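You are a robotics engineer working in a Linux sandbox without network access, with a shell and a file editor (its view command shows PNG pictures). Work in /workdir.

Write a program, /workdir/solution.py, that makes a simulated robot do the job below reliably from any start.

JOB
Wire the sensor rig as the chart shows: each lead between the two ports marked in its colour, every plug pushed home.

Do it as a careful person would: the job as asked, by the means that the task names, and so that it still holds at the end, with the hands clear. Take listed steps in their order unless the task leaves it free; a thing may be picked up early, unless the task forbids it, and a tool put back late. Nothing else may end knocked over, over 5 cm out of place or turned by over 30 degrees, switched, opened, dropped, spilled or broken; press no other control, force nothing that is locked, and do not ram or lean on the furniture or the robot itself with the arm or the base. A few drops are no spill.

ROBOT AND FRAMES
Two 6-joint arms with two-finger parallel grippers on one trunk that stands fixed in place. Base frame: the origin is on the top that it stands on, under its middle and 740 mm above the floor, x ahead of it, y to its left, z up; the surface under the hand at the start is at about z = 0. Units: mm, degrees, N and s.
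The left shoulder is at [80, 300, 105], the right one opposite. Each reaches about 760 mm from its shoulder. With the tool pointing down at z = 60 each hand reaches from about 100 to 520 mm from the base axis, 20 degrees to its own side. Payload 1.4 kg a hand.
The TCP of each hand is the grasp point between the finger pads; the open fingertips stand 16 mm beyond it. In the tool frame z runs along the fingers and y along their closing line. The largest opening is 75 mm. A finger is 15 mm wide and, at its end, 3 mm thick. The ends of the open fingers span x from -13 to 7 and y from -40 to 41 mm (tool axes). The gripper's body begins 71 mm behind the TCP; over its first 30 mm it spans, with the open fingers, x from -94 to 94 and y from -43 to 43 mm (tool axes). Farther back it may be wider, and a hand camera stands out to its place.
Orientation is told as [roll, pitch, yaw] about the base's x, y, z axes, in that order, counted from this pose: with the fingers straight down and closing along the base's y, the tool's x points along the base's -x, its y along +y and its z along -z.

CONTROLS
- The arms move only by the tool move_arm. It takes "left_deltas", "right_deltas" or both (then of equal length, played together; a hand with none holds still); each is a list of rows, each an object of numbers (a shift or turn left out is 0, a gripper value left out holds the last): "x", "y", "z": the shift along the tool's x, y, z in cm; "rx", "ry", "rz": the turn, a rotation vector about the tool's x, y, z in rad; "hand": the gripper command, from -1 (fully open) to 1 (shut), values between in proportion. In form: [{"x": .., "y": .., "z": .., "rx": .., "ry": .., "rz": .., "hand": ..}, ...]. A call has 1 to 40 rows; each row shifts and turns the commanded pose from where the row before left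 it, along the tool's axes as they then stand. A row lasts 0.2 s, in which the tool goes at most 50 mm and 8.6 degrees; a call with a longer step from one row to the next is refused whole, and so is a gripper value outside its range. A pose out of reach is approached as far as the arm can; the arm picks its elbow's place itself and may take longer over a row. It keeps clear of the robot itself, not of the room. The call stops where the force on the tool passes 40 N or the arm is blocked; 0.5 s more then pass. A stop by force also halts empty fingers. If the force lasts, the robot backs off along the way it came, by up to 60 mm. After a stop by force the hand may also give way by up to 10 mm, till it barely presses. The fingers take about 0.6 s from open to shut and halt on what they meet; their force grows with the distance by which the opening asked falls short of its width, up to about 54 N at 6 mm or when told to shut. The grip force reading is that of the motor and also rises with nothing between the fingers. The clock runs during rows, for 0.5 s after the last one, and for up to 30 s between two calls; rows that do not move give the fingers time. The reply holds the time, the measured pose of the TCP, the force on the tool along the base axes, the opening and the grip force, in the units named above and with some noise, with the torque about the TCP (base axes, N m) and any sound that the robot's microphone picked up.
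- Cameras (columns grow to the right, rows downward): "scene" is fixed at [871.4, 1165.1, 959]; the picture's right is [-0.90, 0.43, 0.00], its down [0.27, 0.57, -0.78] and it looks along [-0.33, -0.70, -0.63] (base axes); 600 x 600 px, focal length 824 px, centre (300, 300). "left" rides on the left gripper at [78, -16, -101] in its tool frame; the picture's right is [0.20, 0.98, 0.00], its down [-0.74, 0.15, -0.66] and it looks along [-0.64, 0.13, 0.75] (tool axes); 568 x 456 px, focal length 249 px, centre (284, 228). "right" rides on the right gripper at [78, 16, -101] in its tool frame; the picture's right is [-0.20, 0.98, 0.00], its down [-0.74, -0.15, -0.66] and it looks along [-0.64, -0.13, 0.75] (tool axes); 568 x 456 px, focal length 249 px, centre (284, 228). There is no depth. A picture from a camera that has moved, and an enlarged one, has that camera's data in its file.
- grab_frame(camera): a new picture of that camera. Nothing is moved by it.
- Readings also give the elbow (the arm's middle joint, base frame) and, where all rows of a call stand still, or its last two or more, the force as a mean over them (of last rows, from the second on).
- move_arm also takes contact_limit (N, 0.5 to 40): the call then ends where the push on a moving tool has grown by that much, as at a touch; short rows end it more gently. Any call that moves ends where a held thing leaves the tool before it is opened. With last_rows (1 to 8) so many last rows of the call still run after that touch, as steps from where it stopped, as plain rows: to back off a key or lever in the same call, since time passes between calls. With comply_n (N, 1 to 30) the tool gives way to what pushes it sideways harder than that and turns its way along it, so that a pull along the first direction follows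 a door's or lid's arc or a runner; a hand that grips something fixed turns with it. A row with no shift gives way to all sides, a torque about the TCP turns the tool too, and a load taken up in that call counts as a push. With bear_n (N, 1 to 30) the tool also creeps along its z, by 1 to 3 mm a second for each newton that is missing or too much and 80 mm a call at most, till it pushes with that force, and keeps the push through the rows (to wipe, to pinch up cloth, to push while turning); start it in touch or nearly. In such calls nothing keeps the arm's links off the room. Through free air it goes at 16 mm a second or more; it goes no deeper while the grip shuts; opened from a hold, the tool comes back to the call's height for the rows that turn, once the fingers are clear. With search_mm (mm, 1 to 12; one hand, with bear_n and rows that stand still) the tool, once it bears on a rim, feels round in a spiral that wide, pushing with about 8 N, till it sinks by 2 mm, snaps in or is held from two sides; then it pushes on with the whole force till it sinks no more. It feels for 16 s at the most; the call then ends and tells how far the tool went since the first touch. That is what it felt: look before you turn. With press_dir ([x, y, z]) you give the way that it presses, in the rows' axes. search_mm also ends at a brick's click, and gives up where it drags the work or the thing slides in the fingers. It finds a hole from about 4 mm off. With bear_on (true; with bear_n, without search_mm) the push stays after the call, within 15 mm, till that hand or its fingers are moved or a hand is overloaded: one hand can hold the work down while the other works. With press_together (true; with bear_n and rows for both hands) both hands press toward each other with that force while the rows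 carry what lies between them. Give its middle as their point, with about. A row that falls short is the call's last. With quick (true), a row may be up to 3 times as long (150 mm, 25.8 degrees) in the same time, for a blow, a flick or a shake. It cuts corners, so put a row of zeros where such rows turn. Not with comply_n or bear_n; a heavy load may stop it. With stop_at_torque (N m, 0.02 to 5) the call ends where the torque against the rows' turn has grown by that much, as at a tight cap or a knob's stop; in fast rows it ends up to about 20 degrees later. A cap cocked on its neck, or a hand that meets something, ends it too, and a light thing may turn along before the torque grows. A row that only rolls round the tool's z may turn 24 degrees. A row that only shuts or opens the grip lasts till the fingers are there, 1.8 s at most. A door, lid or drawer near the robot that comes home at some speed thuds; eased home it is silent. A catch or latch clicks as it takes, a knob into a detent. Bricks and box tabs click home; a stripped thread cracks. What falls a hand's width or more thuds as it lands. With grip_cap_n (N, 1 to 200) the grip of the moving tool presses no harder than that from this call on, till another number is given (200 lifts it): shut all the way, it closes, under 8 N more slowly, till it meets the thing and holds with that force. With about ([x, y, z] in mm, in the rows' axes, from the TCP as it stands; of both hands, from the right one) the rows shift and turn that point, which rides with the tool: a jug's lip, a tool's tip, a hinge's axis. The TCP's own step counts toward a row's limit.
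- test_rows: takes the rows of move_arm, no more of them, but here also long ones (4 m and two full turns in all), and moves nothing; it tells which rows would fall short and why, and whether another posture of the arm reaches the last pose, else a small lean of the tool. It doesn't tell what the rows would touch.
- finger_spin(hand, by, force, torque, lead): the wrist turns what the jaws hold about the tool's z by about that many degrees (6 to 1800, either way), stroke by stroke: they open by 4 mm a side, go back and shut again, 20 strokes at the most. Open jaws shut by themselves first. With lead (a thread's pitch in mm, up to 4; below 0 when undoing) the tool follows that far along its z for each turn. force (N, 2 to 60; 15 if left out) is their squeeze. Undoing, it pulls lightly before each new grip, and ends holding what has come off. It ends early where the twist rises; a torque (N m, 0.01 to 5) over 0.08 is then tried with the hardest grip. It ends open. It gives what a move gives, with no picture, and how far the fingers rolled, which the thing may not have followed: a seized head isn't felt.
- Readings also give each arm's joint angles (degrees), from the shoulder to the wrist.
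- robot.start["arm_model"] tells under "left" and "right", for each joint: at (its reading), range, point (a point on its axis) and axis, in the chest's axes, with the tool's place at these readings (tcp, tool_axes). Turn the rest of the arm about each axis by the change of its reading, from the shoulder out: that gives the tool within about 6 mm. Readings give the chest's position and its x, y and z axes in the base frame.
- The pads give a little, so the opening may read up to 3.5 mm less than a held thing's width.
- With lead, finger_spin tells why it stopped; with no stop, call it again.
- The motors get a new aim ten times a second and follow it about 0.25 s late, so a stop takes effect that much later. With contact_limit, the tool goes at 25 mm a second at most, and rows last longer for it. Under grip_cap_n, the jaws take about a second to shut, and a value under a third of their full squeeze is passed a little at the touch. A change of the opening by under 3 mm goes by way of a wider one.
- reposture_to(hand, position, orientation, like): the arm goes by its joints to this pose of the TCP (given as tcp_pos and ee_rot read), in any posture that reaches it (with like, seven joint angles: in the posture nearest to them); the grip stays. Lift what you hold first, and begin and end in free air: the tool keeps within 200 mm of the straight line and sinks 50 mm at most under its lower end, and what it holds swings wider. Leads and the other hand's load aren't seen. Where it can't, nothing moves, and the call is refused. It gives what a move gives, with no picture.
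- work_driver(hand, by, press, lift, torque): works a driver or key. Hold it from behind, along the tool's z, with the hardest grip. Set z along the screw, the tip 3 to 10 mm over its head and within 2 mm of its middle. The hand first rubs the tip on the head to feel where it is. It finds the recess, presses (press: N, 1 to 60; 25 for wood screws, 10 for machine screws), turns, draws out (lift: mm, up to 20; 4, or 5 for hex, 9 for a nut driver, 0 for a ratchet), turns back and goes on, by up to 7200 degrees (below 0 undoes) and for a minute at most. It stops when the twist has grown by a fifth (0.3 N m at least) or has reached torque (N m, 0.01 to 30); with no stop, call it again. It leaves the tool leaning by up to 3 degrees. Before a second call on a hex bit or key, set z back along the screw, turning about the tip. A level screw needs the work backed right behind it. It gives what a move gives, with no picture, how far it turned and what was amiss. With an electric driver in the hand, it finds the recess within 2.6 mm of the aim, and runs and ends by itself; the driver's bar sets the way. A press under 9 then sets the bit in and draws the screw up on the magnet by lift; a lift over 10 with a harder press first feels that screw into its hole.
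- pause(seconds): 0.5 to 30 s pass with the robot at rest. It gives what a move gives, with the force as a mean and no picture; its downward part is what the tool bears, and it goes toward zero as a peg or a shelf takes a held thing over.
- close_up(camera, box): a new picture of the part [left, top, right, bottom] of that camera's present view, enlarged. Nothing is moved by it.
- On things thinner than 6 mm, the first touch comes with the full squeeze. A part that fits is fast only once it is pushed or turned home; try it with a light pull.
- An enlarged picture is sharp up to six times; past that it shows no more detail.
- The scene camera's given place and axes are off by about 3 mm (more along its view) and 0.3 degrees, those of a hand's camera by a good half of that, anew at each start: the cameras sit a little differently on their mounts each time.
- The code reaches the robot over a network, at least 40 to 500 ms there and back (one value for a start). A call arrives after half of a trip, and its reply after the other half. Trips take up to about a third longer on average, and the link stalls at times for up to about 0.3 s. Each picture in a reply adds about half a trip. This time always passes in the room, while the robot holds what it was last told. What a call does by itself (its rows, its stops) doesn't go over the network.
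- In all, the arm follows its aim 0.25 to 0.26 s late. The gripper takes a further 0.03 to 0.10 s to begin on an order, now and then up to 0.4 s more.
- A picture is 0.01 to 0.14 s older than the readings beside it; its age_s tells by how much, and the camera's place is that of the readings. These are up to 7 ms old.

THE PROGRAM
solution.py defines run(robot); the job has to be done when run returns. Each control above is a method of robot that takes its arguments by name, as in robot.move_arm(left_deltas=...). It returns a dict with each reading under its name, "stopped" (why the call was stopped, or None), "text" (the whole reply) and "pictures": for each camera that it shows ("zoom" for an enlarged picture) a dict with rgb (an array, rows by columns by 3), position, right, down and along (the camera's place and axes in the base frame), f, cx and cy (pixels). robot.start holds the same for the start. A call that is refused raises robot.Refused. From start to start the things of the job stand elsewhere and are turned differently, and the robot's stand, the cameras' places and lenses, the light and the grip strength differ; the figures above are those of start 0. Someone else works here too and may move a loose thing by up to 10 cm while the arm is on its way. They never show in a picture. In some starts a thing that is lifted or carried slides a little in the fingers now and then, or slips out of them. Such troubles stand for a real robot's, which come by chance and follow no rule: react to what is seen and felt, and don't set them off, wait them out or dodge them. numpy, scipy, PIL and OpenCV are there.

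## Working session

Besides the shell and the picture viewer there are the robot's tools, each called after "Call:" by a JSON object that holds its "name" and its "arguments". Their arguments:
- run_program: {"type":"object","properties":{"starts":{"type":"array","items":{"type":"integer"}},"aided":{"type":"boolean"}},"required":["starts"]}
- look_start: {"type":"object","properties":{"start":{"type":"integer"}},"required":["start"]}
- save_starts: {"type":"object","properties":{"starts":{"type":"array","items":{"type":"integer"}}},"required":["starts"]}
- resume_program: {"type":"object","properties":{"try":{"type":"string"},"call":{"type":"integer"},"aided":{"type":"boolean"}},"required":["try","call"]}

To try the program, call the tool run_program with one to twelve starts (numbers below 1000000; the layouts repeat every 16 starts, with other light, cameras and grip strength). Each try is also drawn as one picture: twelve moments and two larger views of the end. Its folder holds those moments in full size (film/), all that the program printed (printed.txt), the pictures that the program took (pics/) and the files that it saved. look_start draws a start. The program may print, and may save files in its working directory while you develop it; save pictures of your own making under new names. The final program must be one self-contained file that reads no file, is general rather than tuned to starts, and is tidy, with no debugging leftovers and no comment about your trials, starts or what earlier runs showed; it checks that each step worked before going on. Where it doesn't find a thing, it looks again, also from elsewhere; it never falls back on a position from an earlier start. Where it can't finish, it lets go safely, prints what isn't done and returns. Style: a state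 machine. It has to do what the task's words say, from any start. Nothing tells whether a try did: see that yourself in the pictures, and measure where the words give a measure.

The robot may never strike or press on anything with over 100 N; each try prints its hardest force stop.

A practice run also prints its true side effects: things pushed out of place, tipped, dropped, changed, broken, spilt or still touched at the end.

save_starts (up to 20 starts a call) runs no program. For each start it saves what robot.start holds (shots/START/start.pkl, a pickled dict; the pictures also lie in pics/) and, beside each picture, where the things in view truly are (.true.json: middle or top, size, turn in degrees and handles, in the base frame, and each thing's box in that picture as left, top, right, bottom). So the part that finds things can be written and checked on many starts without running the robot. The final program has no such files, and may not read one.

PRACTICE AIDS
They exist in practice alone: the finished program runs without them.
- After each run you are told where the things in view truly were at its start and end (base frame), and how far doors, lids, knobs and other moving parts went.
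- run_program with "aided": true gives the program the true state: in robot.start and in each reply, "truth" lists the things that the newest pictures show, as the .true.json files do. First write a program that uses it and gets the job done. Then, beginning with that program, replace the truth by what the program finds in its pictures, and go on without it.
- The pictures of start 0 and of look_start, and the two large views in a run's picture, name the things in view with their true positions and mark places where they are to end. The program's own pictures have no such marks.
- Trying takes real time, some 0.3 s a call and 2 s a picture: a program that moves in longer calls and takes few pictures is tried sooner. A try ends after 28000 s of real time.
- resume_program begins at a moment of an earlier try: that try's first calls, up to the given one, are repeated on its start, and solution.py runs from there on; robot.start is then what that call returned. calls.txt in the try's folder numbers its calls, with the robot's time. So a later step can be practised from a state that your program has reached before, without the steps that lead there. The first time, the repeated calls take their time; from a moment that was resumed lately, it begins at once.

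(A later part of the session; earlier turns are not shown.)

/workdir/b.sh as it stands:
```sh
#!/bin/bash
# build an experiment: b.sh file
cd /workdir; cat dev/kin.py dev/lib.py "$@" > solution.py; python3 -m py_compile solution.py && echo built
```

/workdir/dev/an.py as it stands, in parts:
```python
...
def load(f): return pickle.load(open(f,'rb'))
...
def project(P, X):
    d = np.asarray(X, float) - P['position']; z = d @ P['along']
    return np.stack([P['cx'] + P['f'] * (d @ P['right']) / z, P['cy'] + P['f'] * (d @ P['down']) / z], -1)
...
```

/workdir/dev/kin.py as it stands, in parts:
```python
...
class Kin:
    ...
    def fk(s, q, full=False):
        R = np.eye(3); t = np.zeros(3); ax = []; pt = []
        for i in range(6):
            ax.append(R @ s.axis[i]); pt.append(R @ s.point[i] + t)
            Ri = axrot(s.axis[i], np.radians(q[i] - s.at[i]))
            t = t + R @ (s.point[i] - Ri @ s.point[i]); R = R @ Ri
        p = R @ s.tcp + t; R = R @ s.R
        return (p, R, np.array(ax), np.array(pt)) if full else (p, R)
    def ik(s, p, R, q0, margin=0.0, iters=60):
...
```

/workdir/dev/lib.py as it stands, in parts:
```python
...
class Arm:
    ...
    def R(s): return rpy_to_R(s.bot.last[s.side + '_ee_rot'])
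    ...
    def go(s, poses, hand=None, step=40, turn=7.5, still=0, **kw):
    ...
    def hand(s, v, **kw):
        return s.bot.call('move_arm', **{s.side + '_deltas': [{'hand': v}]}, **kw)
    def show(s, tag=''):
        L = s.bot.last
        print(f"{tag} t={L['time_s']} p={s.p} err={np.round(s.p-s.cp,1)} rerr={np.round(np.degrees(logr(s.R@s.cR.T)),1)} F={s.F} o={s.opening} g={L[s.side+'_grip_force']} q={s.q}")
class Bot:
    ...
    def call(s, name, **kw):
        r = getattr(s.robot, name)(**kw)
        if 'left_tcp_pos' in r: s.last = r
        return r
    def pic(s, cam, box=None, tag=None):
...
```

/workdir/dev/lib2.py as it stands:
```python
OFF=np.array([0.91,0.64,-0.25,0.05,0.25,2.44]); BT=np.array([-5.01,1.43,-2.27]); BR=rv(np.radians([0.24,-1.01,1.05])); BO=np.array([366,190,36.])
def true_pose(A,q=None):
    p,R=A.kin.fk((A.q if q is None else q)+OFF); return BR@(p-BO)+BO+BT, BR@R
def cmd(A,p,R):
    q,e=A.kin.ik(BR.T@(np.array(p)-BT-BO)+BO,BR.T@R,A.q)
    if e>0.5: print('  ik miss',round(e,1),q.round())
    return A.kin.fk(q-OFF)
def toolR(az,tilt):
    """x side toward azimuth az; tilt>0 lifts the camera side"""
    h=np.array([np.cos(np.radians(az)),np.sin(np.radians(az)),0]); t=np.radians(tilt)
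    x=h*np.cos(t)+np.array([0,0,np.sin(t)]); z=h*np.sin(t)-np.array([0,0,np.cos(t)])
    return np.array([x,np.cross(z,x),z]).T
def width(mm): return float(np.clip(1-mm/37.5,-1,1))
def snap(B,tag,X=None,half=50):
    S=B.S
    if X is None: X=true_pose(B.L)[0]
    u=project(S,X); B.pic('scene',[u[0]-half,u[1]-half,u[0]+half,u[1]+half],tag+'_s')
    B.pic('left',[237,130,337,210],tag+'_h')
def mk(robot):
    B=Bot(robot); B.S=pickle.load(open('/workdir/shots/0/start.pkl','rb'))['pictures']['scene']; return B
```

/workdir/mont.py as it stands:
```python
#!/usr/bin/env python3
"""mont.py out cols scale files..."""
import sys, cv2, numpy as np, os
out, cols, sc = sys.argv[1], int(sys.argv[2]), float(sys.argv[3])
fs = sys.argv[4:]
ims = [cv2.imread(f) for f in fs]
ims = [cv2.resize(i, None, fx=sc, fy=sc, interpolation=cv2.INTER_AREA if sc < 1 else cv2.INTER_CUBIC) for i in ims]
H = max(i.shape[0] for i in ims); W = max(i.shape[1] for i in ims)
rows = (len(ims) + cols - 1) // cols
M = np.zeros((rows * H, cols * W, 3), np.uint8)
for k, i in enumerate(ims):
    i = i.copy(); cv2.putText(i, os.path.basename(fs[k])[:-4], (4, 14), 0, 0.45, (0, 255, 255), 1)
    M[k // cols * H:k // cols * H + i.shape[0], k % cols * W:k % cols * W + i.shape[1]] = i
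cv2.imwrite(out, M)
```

View /workdir/v/a.png

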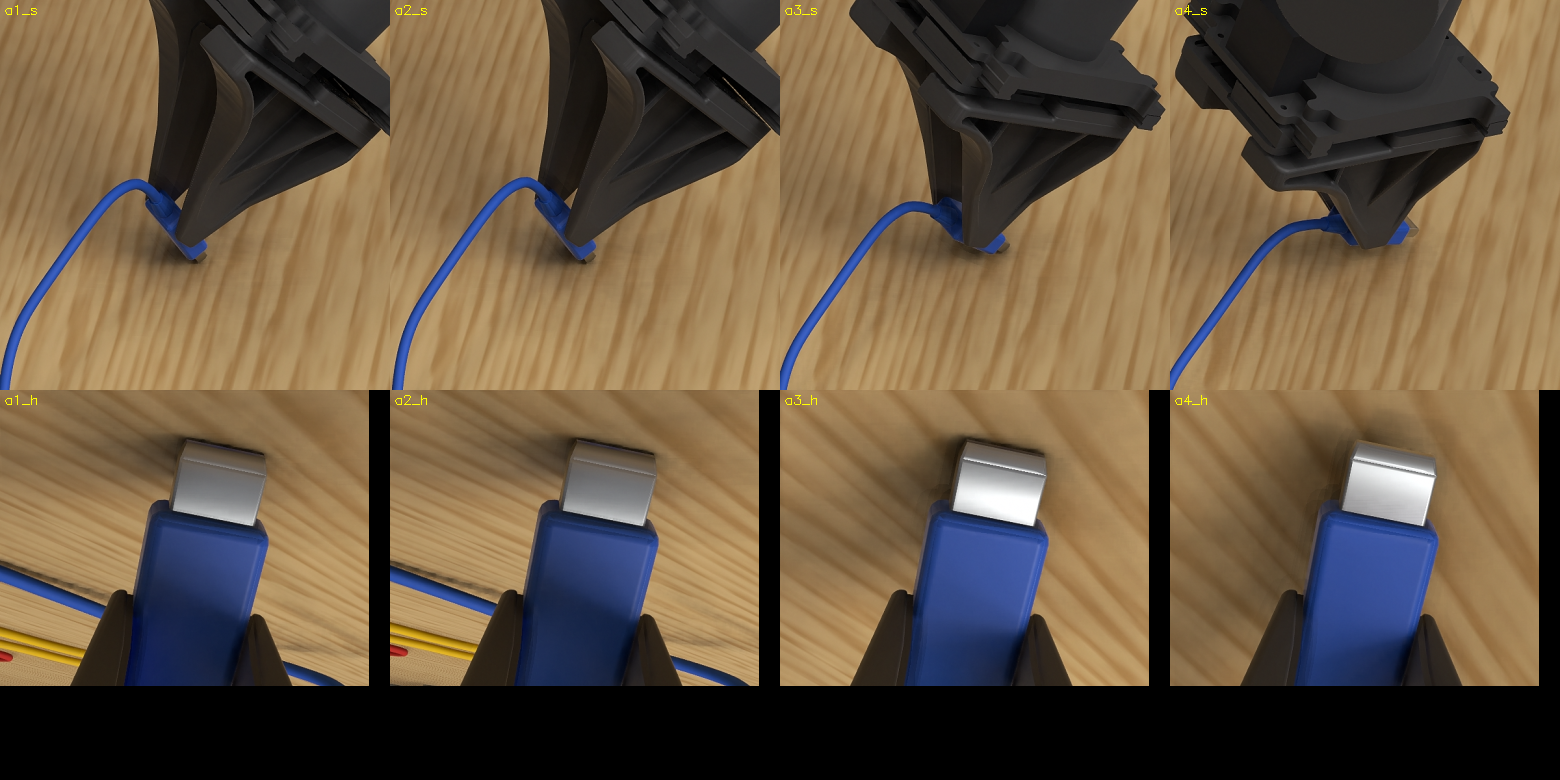

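```bash
cd /workdir; tail -2 runs/009_start0/calls.txt; cat >> dev/lib2.py <<'EOF'
RR,RO=pickle.load(open('/workdir/dev/rig0.pkl','rb')); RAZ=np.degrees(np.arctan2(RR[1,0],RR[0,0]))
def rig(x,y,z): return RO+RR@[x,y,z-36.]
def unrig(p): return np.round(RR.T@(np.array(p)-RO)+[0,0,36],1)
def hv(az): return np.array([np.cos(np.radians(az)),np.sin(np.radians(az)),0])
def tr(B,name='blue plug'):
    r=B.call('grab_frame',camera='scene'); print('   truth',[(unrig(t['centre']).tolist(),t['tilt'],t['yaw']) for t in r['truth'] if t['name']==name])
EOF
cat > dev/e4.py <<'EOF'
def run(robot):
    B = mk(robot); L = B.L
    at=lambda X,R,g: cmd(L,X-R@g,R)
    G=np.array([-6,0,12.]); az=RAZ-30; h=hv(az); Z=np.array([0,0,1.])
    W=rig(-155,-80,24); Ln=29
    g=lambda lean: W+Ln*(-np.sin(np.radians(lean))*h+np.cos(np.radians(lean))*Z)-2*h
    p,R1=true_pose(L); X=p+R1@G
    L.go([at(X+40*Z,R1,G),at(g(44)-15*h+20*Z,toolR(az,-35),G),at(g(44)-8*h,toolR(az,-35),G)],still=1); L.show('ready'); snap(B,'a1'); tr(B)
    L.go([at(g(44),toolR(az,-35),G),at(g(30),toolR(az,-35),G),at(g(15),toolR(az,-30),G)],step=4,still=1); L.show('push'); snap(B,'a2'); tr(B)
    L.go([at(g(5),toolR(az,-22),G),at(g(0),toolR(az,-15),G)],step=4,turn=3,still=1); L.show('push'); snap(B,'a3'); tr(B)
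    L.go([at(g(0)-10*h,toolR(az,-15),G)],step=4,still=1); L.show('back'); 
    L.hand(1.0,grip_cap_n=50); L.show('firm'); snap(B,'a4'); tr(B)
EOF
./b.sh dev/lib2.py dev/e4.py
```

```text
58 71.7 s close_up
59 72.2 s grab_frame
built
```

Call:
{"name": "resume_program", "arguments": {"try": "runs/009_start0", "call": 59, "aided": true}}

```text
start 0: the program ran to its end; ended at 89 s after 17 calls; force stops 0; side effects: blue lead a is still touched; picture: runs/010_start0/film.png
truly, at the start (base frame, mm): blue lead middle [433.0, 585.0, 3.0]; blue plug middle [380.0, 481.0, 5.0], turned -18.0 degrees; blue plug middle [418.0, 469.0, 5.0], turned -18.0 degrees; yellow lead middle [617.0, 454.0, 3.0]; yellow plug middle [531.0, 371.0, 6.0], turned -37.0 degrees; yellow plug middle [563.0, 347.0, 6.0], turned -37.0 degrees; red lead middle [678.0, 392.0, 3.0]; red plug middle [584.0, 321.0, 6.0], turned -43.0 degrees; red plug middle [613.0, 294.0, 6.0], turned -43.0 degrees; green lead middle [10.0, 70.0, 3.0]; green plug middle [90.0, 171.0, 7.0], turned -47.0 degrees; green plug middle [117.0, 141.0, 7.0], turned -47.0 degrees; purple lead middle [98.0, -18.0, 3.0]; purple plug middle [206.0, 29.0, 5.0], turned -76.0 degrees; purple plug middle [215.0, -10.0, 5.0], turned -76.0 degrees; orange lead middle [145.0, -150.0, 3.0]
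truly, at the end (base frame, mm): blue lead middle [509.0, 400.0, 33.0]; blue plug middle [437.0, 367.0, 51.0], turned -75.0 degrees; blue plug middle [388.0, 387.0, 5.0], turned -83.0 degrees; yellow lead middle [617.0, 454.0, 3.0]; yellow plug middle [531.0, 371.0, 6.0], turned -37.0 degrees; yellow plug middle [563.0, 347.0, 6.0], turned -37.0 degrees; red lead middle [678.0, 392.0, 3.0]; red plug middle [584.0, 321.0, 6.0], turned -43.0 degrees; red plug middle [613.0, 294.0, 6.0], turned -43.0 degrees; green lead middle [10.0, 70.0, 3.0]; green plug middle [90.0, 171.0, 7.0], turned -47.0 degrees; green plug middle [117.0, 141.0, 7.0], turned -47.0 degrees; purple lead middle [98.0, -18.0, 3.0]; orange lead middle [145.0, -150.0, 3.0]; orange plug middle [233.0, -70.0, 6.0], turned -57.0 degrees; orange plug middle [255.0, -103.0, 6.0], turned -57.0 degrees
ready t=74.8 p=[445.7 363.2  57.1] err=[ 2.  -0.9  2.9] rerr=[-0.4  0.1 -0.4] F=[1.4 0.6 1.6] o=16.8 g=4.4 q=[ -8.4   7.7 115.9  22.3  92.9   2.9]
   truth [([-180.9, -66.9, 43.0], 44, -75.0), ([-154.1, -126.3, 5.0], 90, -79.0)]
push t=78.9 p=[434.2 364.3  68. ] err=[9.8 5.4 5.5] rerr=[ 1.2 -2.2  0.2] F=[ 0.2  0.  -1.4] o=16.8 g=4.3 q=[ -8.5   6.4 114.   28.   93.8   3. ]
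   truth [([-176.6, -75.4, 54.0], 33, -75.0), ([-155.5, -124.9, 5.0], 90, -83.0)]
push t=82.8 p=[433.  364.6  71.1] err=[13.5  7.   4.7] rerr=[ 1.6 -3.2  0. ] F=[ 0.2  0.6 -0.2] o=16.9 g=4.4 q=[-9.2 17.5 96.2 48.6 92.3  2.9]
   truth [([-175.2, -76.8, 54.0], 29, -75.0), ([-155.5, -124.9, 5.0], 90, -83.0)]
back t=86.1 p=[433.7 364.8  68.5] err=[4.6 4.6 2.2] rerr=[ 1.2 -1.   0. ] F=[-0.5 -0.3  0.1] o=16.8 g=4.7 q=[-9.2 19.7 93.7 51.1 92.2  2.9]
firm t=87.6 p=[433.8 364.8  68.5] err=[4.7 4.6 2.2] rerr=[ 1.3 -1.   0.1] F=[0.7 0.9 0.1] o=15.8 g=53.9 q=[-9.2 19.6 93.7 51.1 92.2  3. ]
   truth [([-175.9, -76.1, 51.0], 31, -75.0), ([-155.5, -124.9, 5.0], 90, -83.0)]
```

```bash
cd /workdir; d=$(ls -d runs/*_start0* | tail -1); ./mont.py v/a.png 4 0.65 $d/a{1,2,3,4}_s.png $d/a{1,2,3,4}_h.png
```

```text
(no output)
```

View /workdir/v/a.png

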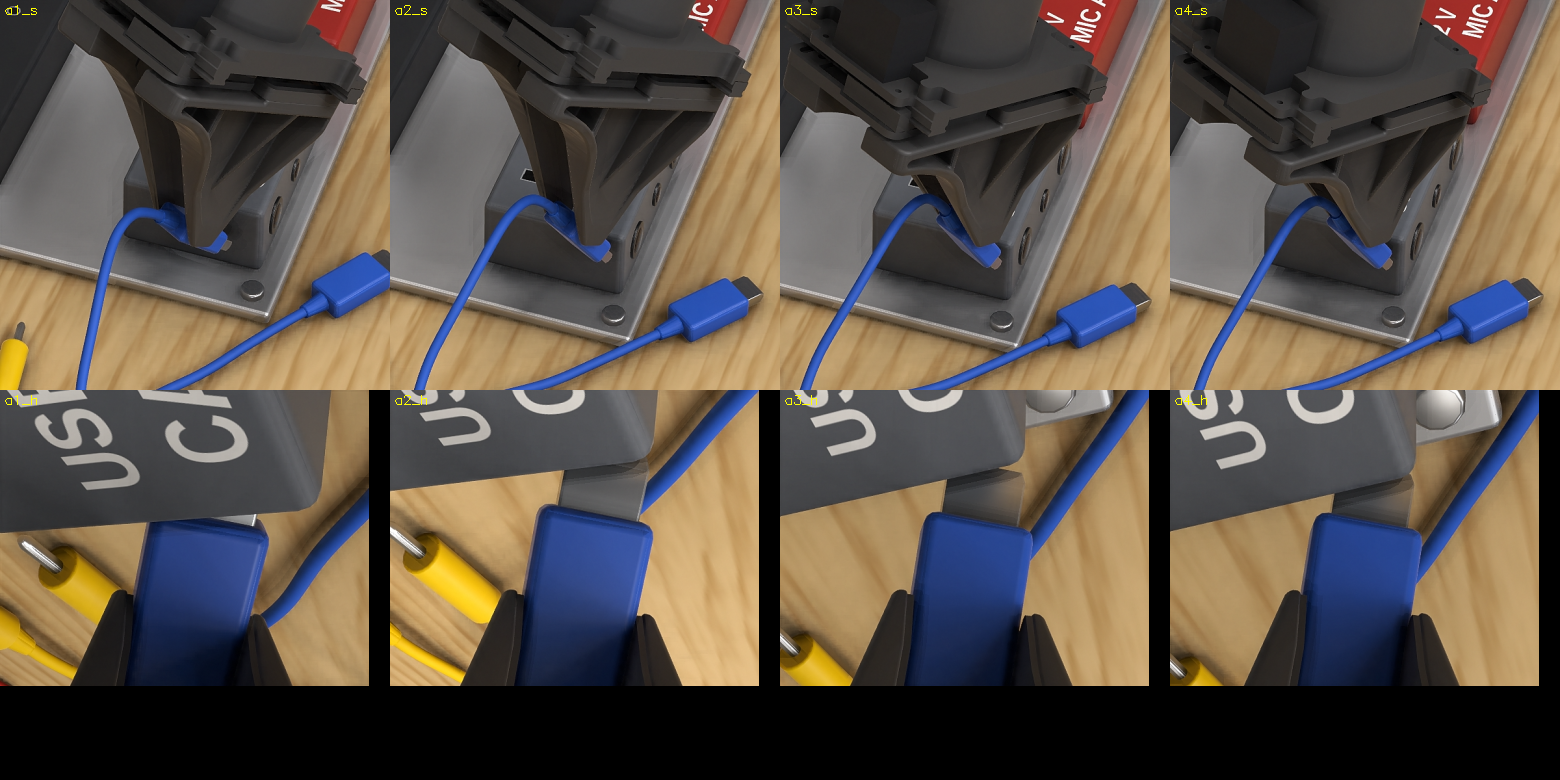

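```bash
cd /workdir; cat > dev/e5.py <<'EOF'
def run(robot):
    B = mk(robot); L = B.L
    at=lambda X,R,g: cmd(L,X-R@g,R)
    D=[]; tip=np.array([-3,0,16.])
    def log(t):
        qc,_=L.kin.ik(L.cp,L.cR,L.q); qm,_=L.kin.ik(L.p,L.R,L.q)
        D.append((t,qc,qm,L.F,np.array(B.last['left_wrist_torque'])))
    L.hand(1.0)
    for X,az,t in (([300,470,-2.5],230,0),([300,470,-2.5],150,-20)):
        X=np.array(X); R=toolR(az,t)
        L.go([at(X+[0,0,60],R,tip)]); L.go([at(X+[0,0,5],R,tip)],still=3); log('free')
        for d in ([0,0,-5],[0,0,-12],[0,0,-25],[12,0,-25],[-12,0,-25],[0,12,-25],[0,-12,-25],[0,0,-40],[20,0,-40],[-20,0,-40],[0,20,-40],[0,-20,-40],[0,0,-12],[0,0,5]):
            L.go([at(X+d,R,tip)],step=8,still=4); log(str(d)); p,R1=true_pose(L); print(d,np.round(p+R1@tip-X,1),L.F,np.round(D[-1][1]-D[-1][2],1))
        L.go([at(X+[0,0,60],R,tip)])
    pickle.dump(D,open('D.pkl','wb'))
EOF
./b.sh dev/lib2.py dev/e5.py
```

```text
built
```

Call:
{"name": "run_program", "arguments": {"starts": [0]}}

```text
start 0: the program ran to its end; ended at 78 s after 35 calls; force stops 0; side effects: none; picture: runs/011_start0/film.png
truly, at the start (base frame, mm): blue lead middle [433.0, 585.0, 3.0]; blue plug middle [380.0, 481.0, 5.0], turned -18.0 degrees; blue plug middle [418.0, 469.0, 5.0], turned -18.0 degrees; yellow lead middle [617.0, 454.0, 3.0]; yellow plug middle [531.0, 371.0, 6.0], turned -37.0 degrees; yellow plug middle [563.0, 347.0, 6.0], turned -37.0 degrees; red lead middle [678.0, 392.0, 3.0]; red plug middle [584.0, 321.0, 6.0], turned -43.0 degrees; red plug middle [613.0, 294.0, 6.0], turned -43.0 degrees; green lead middle [10.0, 70.0, 3.0]; green plug middle [90.0, 171.0, 7.0], turned -47.0 degrees; green plug middle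 [117.0, 141.0, 7.0], turned -47.0 degrees; purple lead middle [98.0, -18.0, 3.0]; purple plug middle [206.0, 29.0, 5.0], turned -76.0 degrees; purple plug middle [215.0, -10.0, 5.0], turned -76.0 degrees; orange lead middle [145.0, -150.0, 3.0]
truly, at the end (base frame, mm): blue lead middle [433.0, 585.0, 3.0]; blue plug middle [380.0, 481.0, 5.0], turned -18.0 degrees; blue plug middle [418.0, 469.0, 5.0], turned -18.0 degrees; yellow lead middle [617.0, 454.0, 3.0]; yellow plug middle [531.0, 371.0, 6.0], turned -37.0 degrees; yellow plug middle [563.0, 347.0, 6.0], turned -37.0 degrees; red lead middle [678.0, 392.0, 3.0]; red plug middle [584.0, 321.0, 6.0], turned -43.0 degrees; red plug middle [613.0, 294.0, 6.0], turned -43.0 degrees; green lead middle [10.0, 70.0, 3.0]; green plug middle [90.0, 171.0, 7.0], turned -47.0 degrees; green plug middle [117.0, 141.0, 7.0], turned -47.0 degrees; purple lead middle [98.0, -18.0, 3.0]; purple plug middle [206.0, 29.0, 5.0], turned -76.0 degrees; purple plug middle [215.0, -10.0, 5.0], turned -76.0 degrees; orange lead middle [145.0, -150.0, 3.0]
[0, 0, -5] [ 1.2  0.7 -0.8] [0.6 0.  0.7] [-0.2  0.5  0.3 -0.4 -0.1  0.1]
[0, 0, -12] [ 0.8  1.  -1.2] [1.5 1.3 7.8] [-0.1  1.1  1.1 -1.8 -0.1  0.2]
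[0, 0, -25] [ 0.8  1.2 -2. ] [ 2.5  2.6 14.8] [-0.1  2.5  2.5 -4.2 -0.1  0.3]
[12, 0, -25] [ 2.1  0.  -1.9] [-4.5  0.7 13.7] [ 0.4  3.1  1.2 -4.9 -0.8  0.8]
[-12, 0, -25] [-0.3  1.7 -1.9] [ 1.4  0.2 14.9] [-0.5  2.9  2.4 -2.3  1.  -0.4]
[0, 12, -25] [ 0.2  2.4 -1.9] [-1.1 -2.3 13.6] [-0.5  2.7  1.6 -4.8  1.5 -0.4]
[0, -12, -25] [ 1.5 -0.8 -1.9] [-0.8  3.9 15.2] [ 0.6  2.7  2.5 -2.9 -1.3  0.8]
[0, 0, -40] [ 0.8  1.4 -2.6] [-1.4 -1.4 23.2] [-0.1  4.8  3.  -6.2 -0.2 -0. ]
[20, 0, -40] [ 2.2 -0.2 -2.8] [-3.7  0.9 21.2] [ 0.8  4.5  2.4 -8.8 -1.5  1. ]
[-20, 0, -40] [-0.8  2.3 -2.1] [ 1.5 -0.8 23.8] [-0.5  4.5  3.9 -4.1  2.4 -0.6]
[0, 20, -40] [-0.2  2.6 -2.7] [-0.7 -2.9 21.5] [-0.7  4.4  2.6 -8.3  2.9 -0.8]
[0, -20, -40] [ 1.7 -1.2 -2.6] [-2.   4.  23.4] [ 1.   4.6  3.8 -4.9 -2.5  1.2]
[0, 0, -12] [ 1.   1.3 -1.3] [-2.2 -2.2  5.5] [-0.2  1.6  0.6 -1.2 -0.5 -0.1]
[0, 0, 5] [0.1 1.4 6.6] [-1.5 -1.9  0.5] [-0.1  0.3  0.1  0.  -0.5 -0. ]
[0, 0, -5] [0.3 1.8 1.9] [-1.   0.4  5.5] [ 0.1  0.5  1.2 -1.5  0.   0.1]
[0, 0, -12] [0.7 2.1 1.9] [ 0.1  1.1 10.5] [ 0.2  1.2  2.1 -3.1  0.   0.2]
[0, 0, -25] [0.5 1.7 1. ] [-2.5 -0.1 20.1] [ 0.2  3.   3.1 -5.3  0.  -0.3]
[12, 0, -25] [1.9 1.3 0.9] [-6.8 -1.4 19.9] [ 0.9  3.6  2.3 -6.4 -0.8 -0.7]
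[-12, 0, -25] [-0.6  3.3  1.3] [-1.2 -2.6 18.4] [ 0.1  3.   2.9 -3.   1.7 -0.7]
[0, 12, -25] [-0.3  3.7  1.3] [-3.9 -4.2 17.9] [ 0.   3.6  2.2 -5.7  2.  -0.9]
[0, -12, -25] [1.7 0.9 0.9] [-5.4  0.5 19.4] [ 0.9  3.3  2.7 -3.5 -1.3 -0.1]
[0, 0, -40] [ 0.4  1.3 -2.4] [-7.9 -5.1 28.7] [ 0.3  5.2  3.4 -7.1  0.1 -1.3]
[20, 0, -40] [ 1.7  1.1 -2.8] [-9.8 -2.7 30. ] [  1.1   5.4   3.2 -10.2  -1.9  -1.2]
[-20, 0, -40] [-2.   2.7 -2.3] [-3.4 -2.8 28.1] [ 0.   4.5  4.  -4.3  3.2 -1.4]
[0, 20, -40] [-1.   3.4 -2.4] [-5.8 -4.9 28.3] [-0.2  5.3  2.9 -9.1  3.2 -1.6]
[0, -20, -40] [ 1.  0. -3.] [-8.5 -1.  28.7] [ 0.9  4.9  4.  -5.5 -3.3 -0.3]
[0, 0, -12] [1.  2.  1.6] [-1.9 -2.3  8.9] [-0.2  1.9  1.1 -1.8 -0.8 -0.7]
[0, 0, 5] [-0.2  1.9  6.6] [-2.1 -2.1  0.4] [-0.2  0.3  0.1  0.1 -0.8 -0.2]
```

```bash
cd /workdir; d=$(ls -d runs/*_start0* | tail -1); python3 - $d <<'EOF'
import sys; sys.path.insert(0,'/workdir/dev')
from an import *
K=Kin(load('shots/0/start.pkl')['arm_model']['left'])
D=load(sys.argv[1]+'/D.pkl'); A=[];T=[]
for t,qc,qm,F,M in D:
    p,R,ax,pt=K.fk(qm,True); T.append(-(np.cross(ax,p-pt)@F/1000+ax@M)); A.append(np.radians(qc-qm))
A=np.array(A);T=np.array(T)
for j in range(6):
    k=A[:,j]@T[:,j]/(A[:,j]@A[:,j]); print(j,round(k,1),np.std(T[:,j]-k*A[:,j]).round(3),np.std(T[:,j]).round(3))
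print(np.c_[np.degrees(A),T][:15])
EOF
```

```text
0 62.5 0.201 0.557
1 81.4 0.584 2.467
2 72.4 0.42 1.755
3 10.2 0.402 0.634
4 12.3 0.131 0.36
5 10.9 0.052 0.137
[[-0.2   0.32  0.25 -0.1  -0.14  0.13 -0.16  0.17  0.21  0.04  0.11 -0.02]
 [-0.18  0.51  0.33 -0.37 -0.14  0.14 -0.11  0.26  0.32  0.11  0.1  -0.01]
 [-0.1   1.11  1.14 -1.79 -0.14  0.23  0.02  2.26  2.05  0.04  0.01  0.03]
 [-0.07  2.45  2.46 -4.23 -0.08  0.26  0.18  4.32  3.88  0.09 -0.01  0.02]
 [ 0.44  3.1   1.21 -4.88 -0.77  0.76  0.97  3.65  1.56 -1.33 -0.39  0.15]
 [-0.49  2.88  2.36 -2.26  0.96 -0.36 -0.18  4.17  3.3  -0.28  0.28 -0.07]
 [-0.51  2.73  1.62 -4.84  1.46 -0.38 -0.36  3.67  1.83 -1.12  0.32 -0.05]
 [ 0.64  2.72  2.47 -2.9  -1.26  0.77  1.09  4.31  3.47 -0.22 -0.45  0.15]
 [-0.13  4.79  2.95 -6.19 -0.25 -0.01 -0.08  6.25  3.77 -1.43  0.23 -0.01]
 [ 0.79  4.49  2.37 -8.82 -1.51  1.02  0.85  5.87  3.14 -1.57 -0.32  0.19]
 [-0.48  4.54  3.86 -4.1   2.41 -0.55 -0.46  6.51  4.93 -0.64  0.56 -0.12]
 [-0.66  4.37  2.59 -8.27  2.91 -0.84 -0.58  5.94  3.27 -1.51  0.57 -0.1 ]
 [ 1.05  4.62  3.79 -4.87 -2.5   1.18  1.3   6.48  4.85 -0.64 -0.58  0.24]
 [-0.25  1.61  0.58 -1.2  -0.55 -0.12 -0.16  1.27  0.02 -0.96  0.05  0.01]
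 [-0.13  0.31  0.05  0.02 -0.53 -0.   -0.22 -0.04 -0.66 -0.57  0.09  0.01]]
```

```bash
cd /workdir; sed -n 58,64p runs/010_start0/calls.txt; cat >> dev/lib2.py <<'EOF'
KP=np.array([80,80,80,10,10,10.])
def cmdF(A,X,R,g,F=(0,0,0),where=None):
    p=X-R@g
    q,e=A.kin.ik(BR.T@(np.array(p)-BT-BO)+BO,BR.T@R,A.q)
    if e>0.5: print('  ik miss',round(e,1),q.round())
    pp,RR_,ax,pt=A.kin.fk(q,True); w=pp+RR_@(g if where is None else where)
    dq=np.degrees(np.cross(ax,w-pt)@np.array(F,float)/1000/KP)
    return A.kin.fk(q-OFF+dq)
def force(A,g):
    qc,_=A.kin.ik(A.cp,A.cR,A.q); qm,_=A.kin.ik(A.p,A.R,A.q); pp,RR_,ax,pt=A.kin.fk(qm,True)
    J=np.cross(ax,pp+RR_@g-pt)/1000; tau=KP*np.radians(qc-qm); w=1/np.array([.3,.5,.4,.08,.08,.05])
    return np.linalg.lstsq(J*w[:,None],tau*w,rcond=None)[0]
EOF
cat > dev/e4.py <<'EOF'
def run(robot):
    B = mk(robot); L = B.L
    at=lambda X,R,g,F=(0,0,0): cmdF(L,X,R,g,F,np.array([10,0,32.]))
    G=np.array([-6,0,12.]); az=RAZ-25; h=hv(az); Z=np.array([0,0,1.]); n=hv(RAZ)
    W=rig(-155,-76,24); Ln=29
    g=lambda lean: W+Ln*(-np.sin(np.radians(lean))*h+np.cos(np.radians(lean))*Z)-2*h
    def st(t):
        p,R1=true_pose(L); print(t,unrig(p+R1@G),'tilt',np.degrees(np.arcsin(R1[2,0])).round(1),'F',(RR.T@force(L,np.array([10,0,32.]))).round(1),L.opening,B.last['left_grip_force'])
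    L.go([at(g(44)-10*h,toolR(az,-35),G)],still=1)
    L.hand(1.0,grip_cap_n=1); B.call('pause',seconds=1); st('light'); tr(B)
    for lean,t,F in ((40,-35,0.3),(30,-35,0.6),(20,-32,0.8),(10,-25,0.8),(5,-18,0.8),(0,-15,0.8)):
        L.go([at(g(lean),toolR(az,t),G,F*n)],step=4,turn=3,still=1); st(f'push {unrig(g(lean))}'); tr(B)
    snap(B,'a3')
    L.go([at(g(0)-12*h,toolR(az,-15),G)],step=4,still=1); st('back'); 
    L.hand(1.0,grip_cap_n=50); st('firm'); snap(B,'a4'); tr(B)
EOF
./b.sh dev/lib2.py dev/e4.py
```

```text
58 71.7 s close_up
59 72.2 s grab_frame
60 74.8 s move_arm
61 75.2 s close_up
62 75.8 s close_up
63 76.3 s grab_frame
64 78.9 s move_arm
built
```

Call:
{"name": "resume_program", "arguments": {"try": "runs/009_start0", "call": 59, "aided": true}}

```text
start 0: the program ran to its end; ended at 99 s after 23 calls; force stops 0; side effects: blue lead a is still touched; picture: runs/012_start0/film.png
truly, at the start (base frame, mm): blue lead middle [433.0, 585.0, 3.0]; blue plug middle [380.0, 481.0, 5.0], turned -18.0 degrees; blue plug middle [418.0, 469.0, 5.0], turned -18.0 degrees; yellow lead middle [617.0, 454.0, 3.0]; yellow plug middle [531.0, 371.0, 6.0], turned -37.0 degrees; yellow plug middle [563.0, 347.0, 6.0], turned -37.0 degrees; red lead middle [678.0, 392.0, 3.0]; red plug middle [584.0, 321.0, 6.0], turned -43.0 degrees; red plug middle [613.0, 294.0, 6.0], turned -43.0 degrees; green lead middle [10.0, 70.0, 3.0]; green plug middle [90.0, 171.0, 7.0], turned -47.0 degrees; green plug middle [117.0, 141.0, 7.0], turned -47.0 degrees; purple lead middle [98.0, -18.0, 3.0]; purple plug middle [206.0, 29.0, 5.0], turned -76.0 degrees; purple plug middle [215.0, -10.0, 5.0], turned -76.0 degrees; orange lead middle [145.0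, -150.0, 3.0]
truly, at the end (base frame, mm): blue lead middle [510.0, 395.0, 40.0]; blue plug middle [441.0, 360.0, 49.0], turned -70.0 degrees; blue plug middle [392.0, 390.0, 5.0], turned -88.0 degrees; yellow lead middle [617.0, 454.0, 3.0]; yellow plug middle [531.0, 371.0, 6.0], turned -37.0 degrees; yellow plug middle [563.0, 347.0, 6.0], turned -37.0 degrees; red lead middle [678.0, 392.0, 3.0]; red plug middle [584.0, 321.0, 6.0], turned -43.0 degrees; red plug middle [613.0, 294.0, 6.0], turned -43.0 degrees; green lead middle [10.0, 70.0, 3.0]; green plug middle [90.0, 171.0, 7.0], turned -47.0 degrees; green plug middle [117.0, 141.0, 7.0], turned -47.0 degrees; purple lead middle [98.0, -18.0, 3.0]; orange lead middle [145.0, -150.0, 3.0]; orange plug middle [255.0, -103.0, 6.0], turned -57.0 degrees; wiring chart middle [654.0, 73.0, 133.0], turned -152.0 degrees
light [-184.6  -61.9   45.6] tilt -34.9 F [-0.3  0.1 -0.4] 16.8 5.1
   truth [([-183.0, -64.7, 41.0], 44, -70.0), ([-160.4, -127.0, 5.0], 90, -78.0)]
push [-173.7  -67.3   46.2] [-179.1  -65.9   47.3] tilt -35.8 F [ 1.4 -0.2  0.7] 16.8 4.4
   truth [([-178.7, -69.0, 44.0], 42, -70.0), ([-161.1, -126.3, 5.0], 90, -79.0)]
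push [-170.   -69.    49.1] [-177.4  -67.5   51. ] tilt -36.0 F [ 1.9 -0.2  0.8] 16.8 5.0
   truth [([-178.7, -70.4, 47.0], 39, -70.0), ([-160.4, -125.6, 5.0], 90, -81.0)]
push [-165.8  -71.    51.3] [-172.4  -69.5   54.8] tilt -33.5 F [ 1.9 -0.   0.1] 16.8 4.3
   truth [([-175.2, -72.5, 50.0], 29, -69.0), ([-160.4, -124.2, 5.0], 90, -88.0)]
push [-161.4  -73.    52.6] [-170.1  -71.    56.4] tilt -27.0 F [ 2.1 -0.1 -0.1] 16.8 5.1
   truth [([-174.5, -73.2, 52.0], 24, -69.0), ([-160.4, -124.2, 5.0], 90, -88.0)]
push [-159.1  -74.1   52.9] [-168.5  -71.8   56.7] tilt -20.3 F [ 2.   0.  -0.4] 16.8 3.9
   truth [([-174.5, -73.2, 52.0], 22, -69.0), ([-160.4, -124.2, 5.0], 90, -88.0)]
push [-156.8  -75.2   53. ] [-165.6  -72.8   56.9] tilt -17.0 F [ 1.8  0.2 -1.1] 16.8 4.5
   truth [([-173.1, -73.2, 52.0], 16, -69.0), ([-160.4, -124.2, 5.0], 90, -88.0)]
back [-169.2  -70.6   54.2] tilt -15.0 F [-0.1  0.2 -1. ] 16.8 3.9
firm [-168.3  -69.4   54.2] tilt -15.0 F [-0.1  0.2 -1. ] 16.0 53.8
   truth [([-173.8, -68.3, 49.0], 18, -70.0), ([-160.4, -124.2, 5.0], 90, -88.0)]
```

```bash
cd /workdir; cat > dev/e6.py <<'EOF'
def run(robot):
    B = mk(robot); L = B.L
    L.hand(-1)
    T=[('blue',[380,481,5],-108,[-100,10]),('yellow',[531,371,5.5],-127,[-170,-25]),('red',[584,321,6],-133,[-175,-35]),('purple',[206,29,5],14,[80,0]),('green',[117,141,7],43,[40,10])]
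    for name,c,az,(a,t) in T:
        c=np.array(c,float)
        for k,(aa,tt) in enumerate(((a,t),)):
            R=toolR(aa,tt); g=np.array([10,0,50.])
            L.go([cmd(L,c-R@g+[0,0,60],R)]); L.go([cmd(L,c-R@g,R)],still=2); L.show(name)
            P=B.pic('left',None,f'{name}_full')
            p,R1=true_pose(L); Q=dict(P)
            Rc=R1@L.R.T; Q['position']=p+Rc@(P['position']-L.p)
            for n in ('right','down','along'): Q[n]=Rc@P[n]
            u=project(Q,c); B.pic('left',[u[0]-71,u[1]-57,u[0]+71,u[1]+57],f'{name}')
            L.go([cmd(L,c-R@g+[0,0,60],R)])
EOF
./b.sh dev/lib2.py dev/e6.py
```

```text
built
```

Call:
{"name": "run_program", "arguments": {"starts": [0]}}

```text
start 0: the program ran to its end; ended at 34 s after 26 calls; force stops 0; side effects: none; picture: runs/013_start0/film.png
truly, at the start (base frame, mm): blue lead middle [433.0, 585.0, 3.0]; blue plug middle [380.0, 481.0, 5.0], turned -18.0 degrees; blue plug middle [418.0, 469.0, 5.0], turned -18.0 degrees; yellow lead middle [617.0, 454.0, 3.0]; yellow plug middle [531.0, 371.0, 6.0], turned -37.0 degrees; yellow plug middle [563.0, 347.0, 6.0], turned -37.0 degrees; red lead middle [678.0, 392.0, 3.0]; red plug middle [584.0, 321.0, 6.0], turned -43.0 degrees; red plug middle [613.0, 294.0, 6.0], turned -43.0 degrees; green lead middle [10.0, 70.0, 3.0]; green plug middle [90.0, 171.0, 7.0], turned -47.0 degrees; green plug middle [117.0, 141.0, 7.0], turned -47.0 degrees; purple lead middle [98.0, -18.0, 3.0]; purple plug middle [206.0, 29.0, 5.0], turned -76.0 degrees; purple plug middle [215.0, -10.0, 5.0], turned -76.0 degrees; orange lead middle [145.0, -150.0, 3.0]
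truly, at the end (base frame, mm): blue lead middle [433.0, 585.0, 3.0]; blue plug middle [380.0, 481.0, 5.0], turned -18.0 degrees; blue plug middle [418.0, 469.0, 5.0], turned -18.0 degrees; yellow lead middle [617.0, 454.0, 3.0]; yellow plug middle [531.0, 371.0, 6.0], turned -37.0 degrees; yellow plug middle [563.0, 347.0, 6.0], turned -37.0 degrees; red lead middle [678.0, 392.0, 3.0]; red plug middle [584.0, 321.0, 6.0], turned -43.0 degrees; red plug middle [613.0, 294.0, 6.0], turned -43.0 degrees; green lead middle [10.0, 70.0, 3.0]; green plug middle [90.0, 171.0, 7.0], turned -47.0 degrees; green plug middle [117.0, 141.0, 7.0], turned -47.0 degrees; purple lead middle [98.0, -18.0, 3.0]; purple plug middle [206.0, 29.0, 5.0], turned -76.0 degrees; purple plug middle [215.0, -10.0, 5.0], turned -76.0 degrees; orange lead middle [145.0, -150.0, 3.0]
  ik miss 44.8 [-37.  45.  46.  88.  84.  41.]
blue t=5.8 p=[390.1 501.4  54.6] err=[ 0.7 -1.  -1.9] rerr=[-0.3  0.4 -0.1] F=[ 1.7  1.9 -0.1] o=75.0 g=0.0 q=[-38.2  43.1  63.9  81.4  83.6  38.8]
  ik miss 44.8 [-37.  45.  46.  88.  84.  41.]
yellow t=12.7 p=[526.6 373.3  58.9] err=[0.6 0.2 1.4] rerr=[-0.1 -0.3 -0.2] F=[-1.2  0.7 -0.4] o=75.0 g=0.0 q=[-8.8 32.4 78.7 44.2 89.9 -1.5]
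red t=18.0 p=[571.3 323.6  58.6] err=[0.9 0.2 3.7] rerr=[-0.1 -0.4 -0.2] F=[-0.3 -0.1  1. ] o=75.0 g=0.1 q=[-2.3 32.8 81.5 30.9 90.8 -0.4]
purple t=25.9 p=[211.7  23.1  65.8] err=[-0.2  0.2  2.8] rerr=[-0.1 -0.   0.1] F=[-0.3 -0.6  0.2] o=75.0 g=0.0 q=[ 65.4  17.8  97.2  64.5  88.7 -37.1]
green t=32.0 p=[109.5 131.4  64.5] err=[-0.8 -1.1  2.4] rerr=[-0.6  0.2 -0. ] F=[-0.5  0.  -0.2] o=75.0 g=0.1 q=[ 90.8 -10.1 129.5  65.8  96.1 -51.5]
```

```bash
cd /workdir; d=$(ls -d runs/*_start0* | tail -1); ./mont.py v/a.png 3 0.95 $d/{blue,yellow,red,purple,green,green_full}.png
```

```text
(no output)
```

View /workdir/v/a.png

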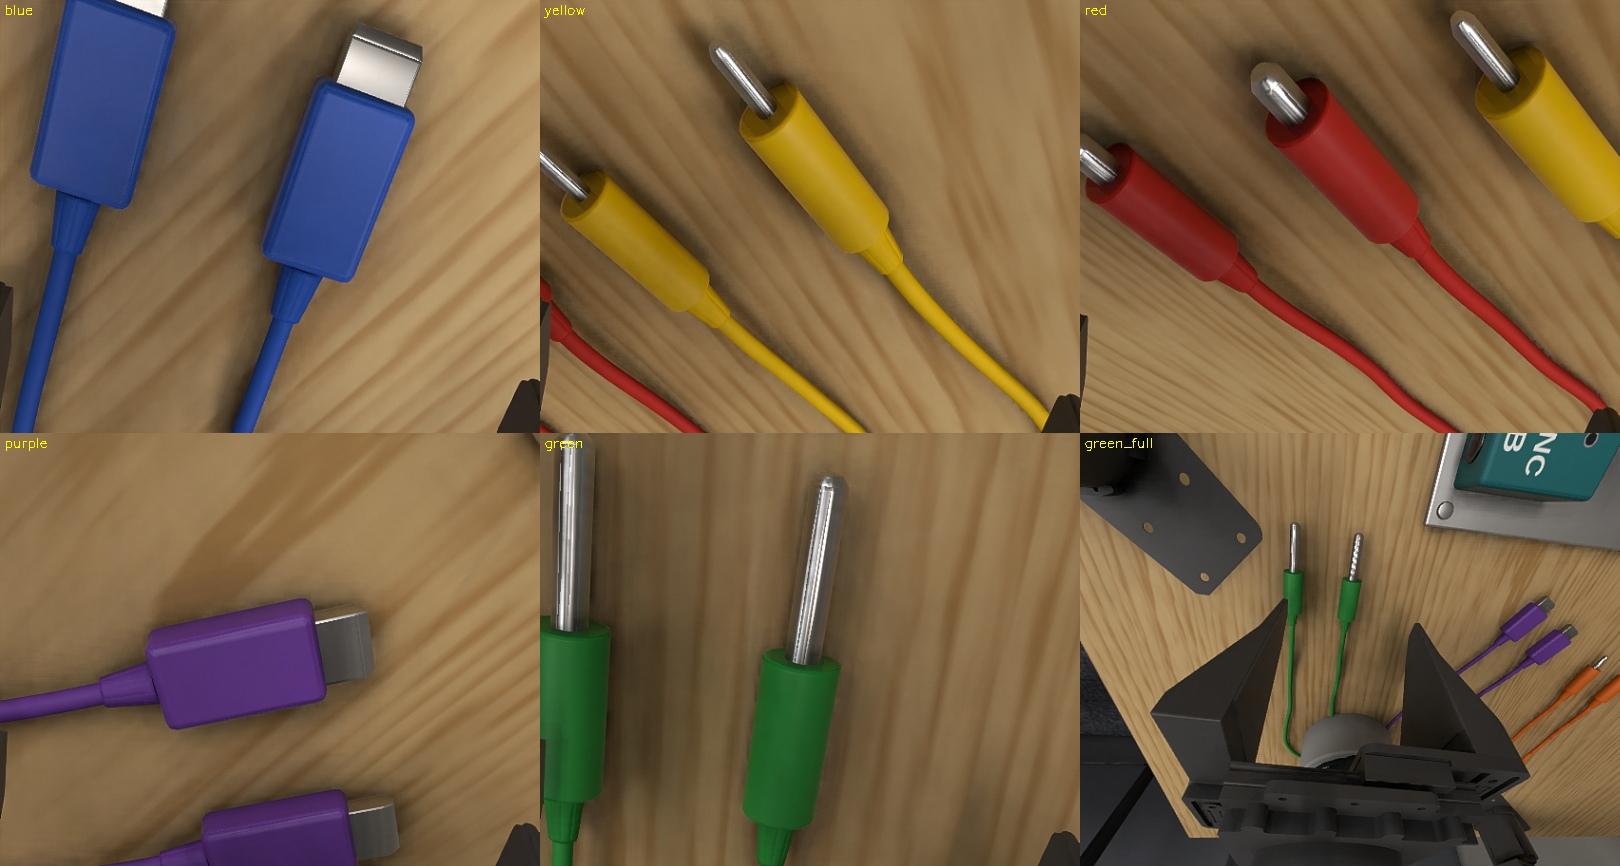

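```bash
cd /workdir; tail -1 runs/012_start0/calls.txt; cat > dev/e4.py <<'EOF'
def run(robot):
    B = mk(robot); L = B.L
    tip=np.array([11.2,0,38.4]); R=toolR(RAZ,-33)
    at=lambda X,F=(0,0,0): cmdF(L,X,R,tip,F)
    p,R1=true_pose(L)
    L.go([cmd(L,p+[0,0,30],R1),at(rig(-132,-49,55)),at(rig(-132,-49,40))],still=3); L.show('hover'); tr(B)
    B.pic('left',None,'full'); B.pic('left',[213,125,355,239],'z4'); B.pic('left',[237,140,332,216],'z6'); snap(B,'a')
EOF
./b.sh dev/lib2.py dev/e4.py
```

```text
82 98.4 s grab_frame
built
```

Call:
{"name": "resume_program", "arguments": {"try": "runs/012_start0", "call": 82, "aided": true}}

```text
start 0: the program ran to its end; ended at 104 s after 7 calls; force stops 0; side effects: blue lead a is still touched; picture: runs/014_start0/film.png
truly, at the start (base frame, mm): blue lead middle [433.0, 585.0, 3.0]; blue plug middle [380.0, 481.0, 5.0], turned -18.0 degrees; blue plug middle [418.0, 469.0, 5.0], turned -18.0 degrees; yellow lead middle [617.0, 454.0, 3.0]; yellow plug middle [531.0, 371.0, 6.0], turned -37.0 degrees; yellow plug middle [563.0, 347.0, 6.0], turned -37.0 degrees; red lead middle [678.0, 392.0, 3.0]; red plug middle [584.0, 321.0, 6.0], turned -43.0 degrees; red plug middle [613.0, 294.0, 6.0], turned -43.0 degrees; green lead middle [10.0, 70.0, 3.0]; green plug middle [90.0, 171.0, 7.0], turned -47.0 degrees; green plug middle [117.0, 141.0, 7.0], turned -47.0 degrees; purple lead middle [98.0, -18.0, 3.0]; purple plug middle [206.0, 29.0, 5.0], turned -76.0 degrees; purple plug middle [215.0, -10.0, 5.0], turned -76.0 degrees; orange lead middle [145.0, -150.0, 3.0]
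truly, at the end (base frame, mm): blue lead middle [495.0, 364.0, 75.0]; blue plug middle [432.0, 322.0, 69.0], turned -45.0 degrees; blue plug middle [392.0, 386.0, 8.0], turned -104.0 degrees; yellow lead middle [617.0, 454.0, 3.0]; yellow plug middle [531.0, 371.0, 6.0], turned -37.0 degrees; yellow plug middle [563.0, 347.0, 6.0], turned -37.0 degrees; red lead middle [678.0, 392.0, 3.0]; red plug middle [584.0, 321.0, 6.0], turned -43.0 degrees; red plug middle [613.0, 294.0, 6.0], turned -43.0 degrees; green lead middle [10.0, 70.0, 3.0]; green plug middle [90.0, 171.0, 7.0], turned -47.0 degrees; green plug middle [117.0, 141.0, 7.0], turned -47.0 degrees; purple lead middle [98.0, -18.0, 3.0]; purple plug middle [206.0, 29.0, 5.0], turned -76.0 degrees; wiring chart middle [654.0, 73.0, 133.0], turned -152.0 degrees
hover t=100.6 p=[422.9 312.2  83.9] err=[ 0.2 -0.6  2.4] rerr=[-0.5 -0.1 -0.1] F=[0.8 0.3 0.9] o=15.9 g=54.0 q=[  4.2   7.2 108.   42.3 113.3  41.9]
   truth [([-140.5, -47.8, 69.0], 1, -45.0), ([-157.6, -121.3, 8.0], 79, -104.0)]
```

```bash
cd /workdir; d=$(ls -d runs/*_start0* | tail -1); ./mont.py v/a.png 2 1 $d/{full,z4,z6,a_s}.png
```

```text
(no output)
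```

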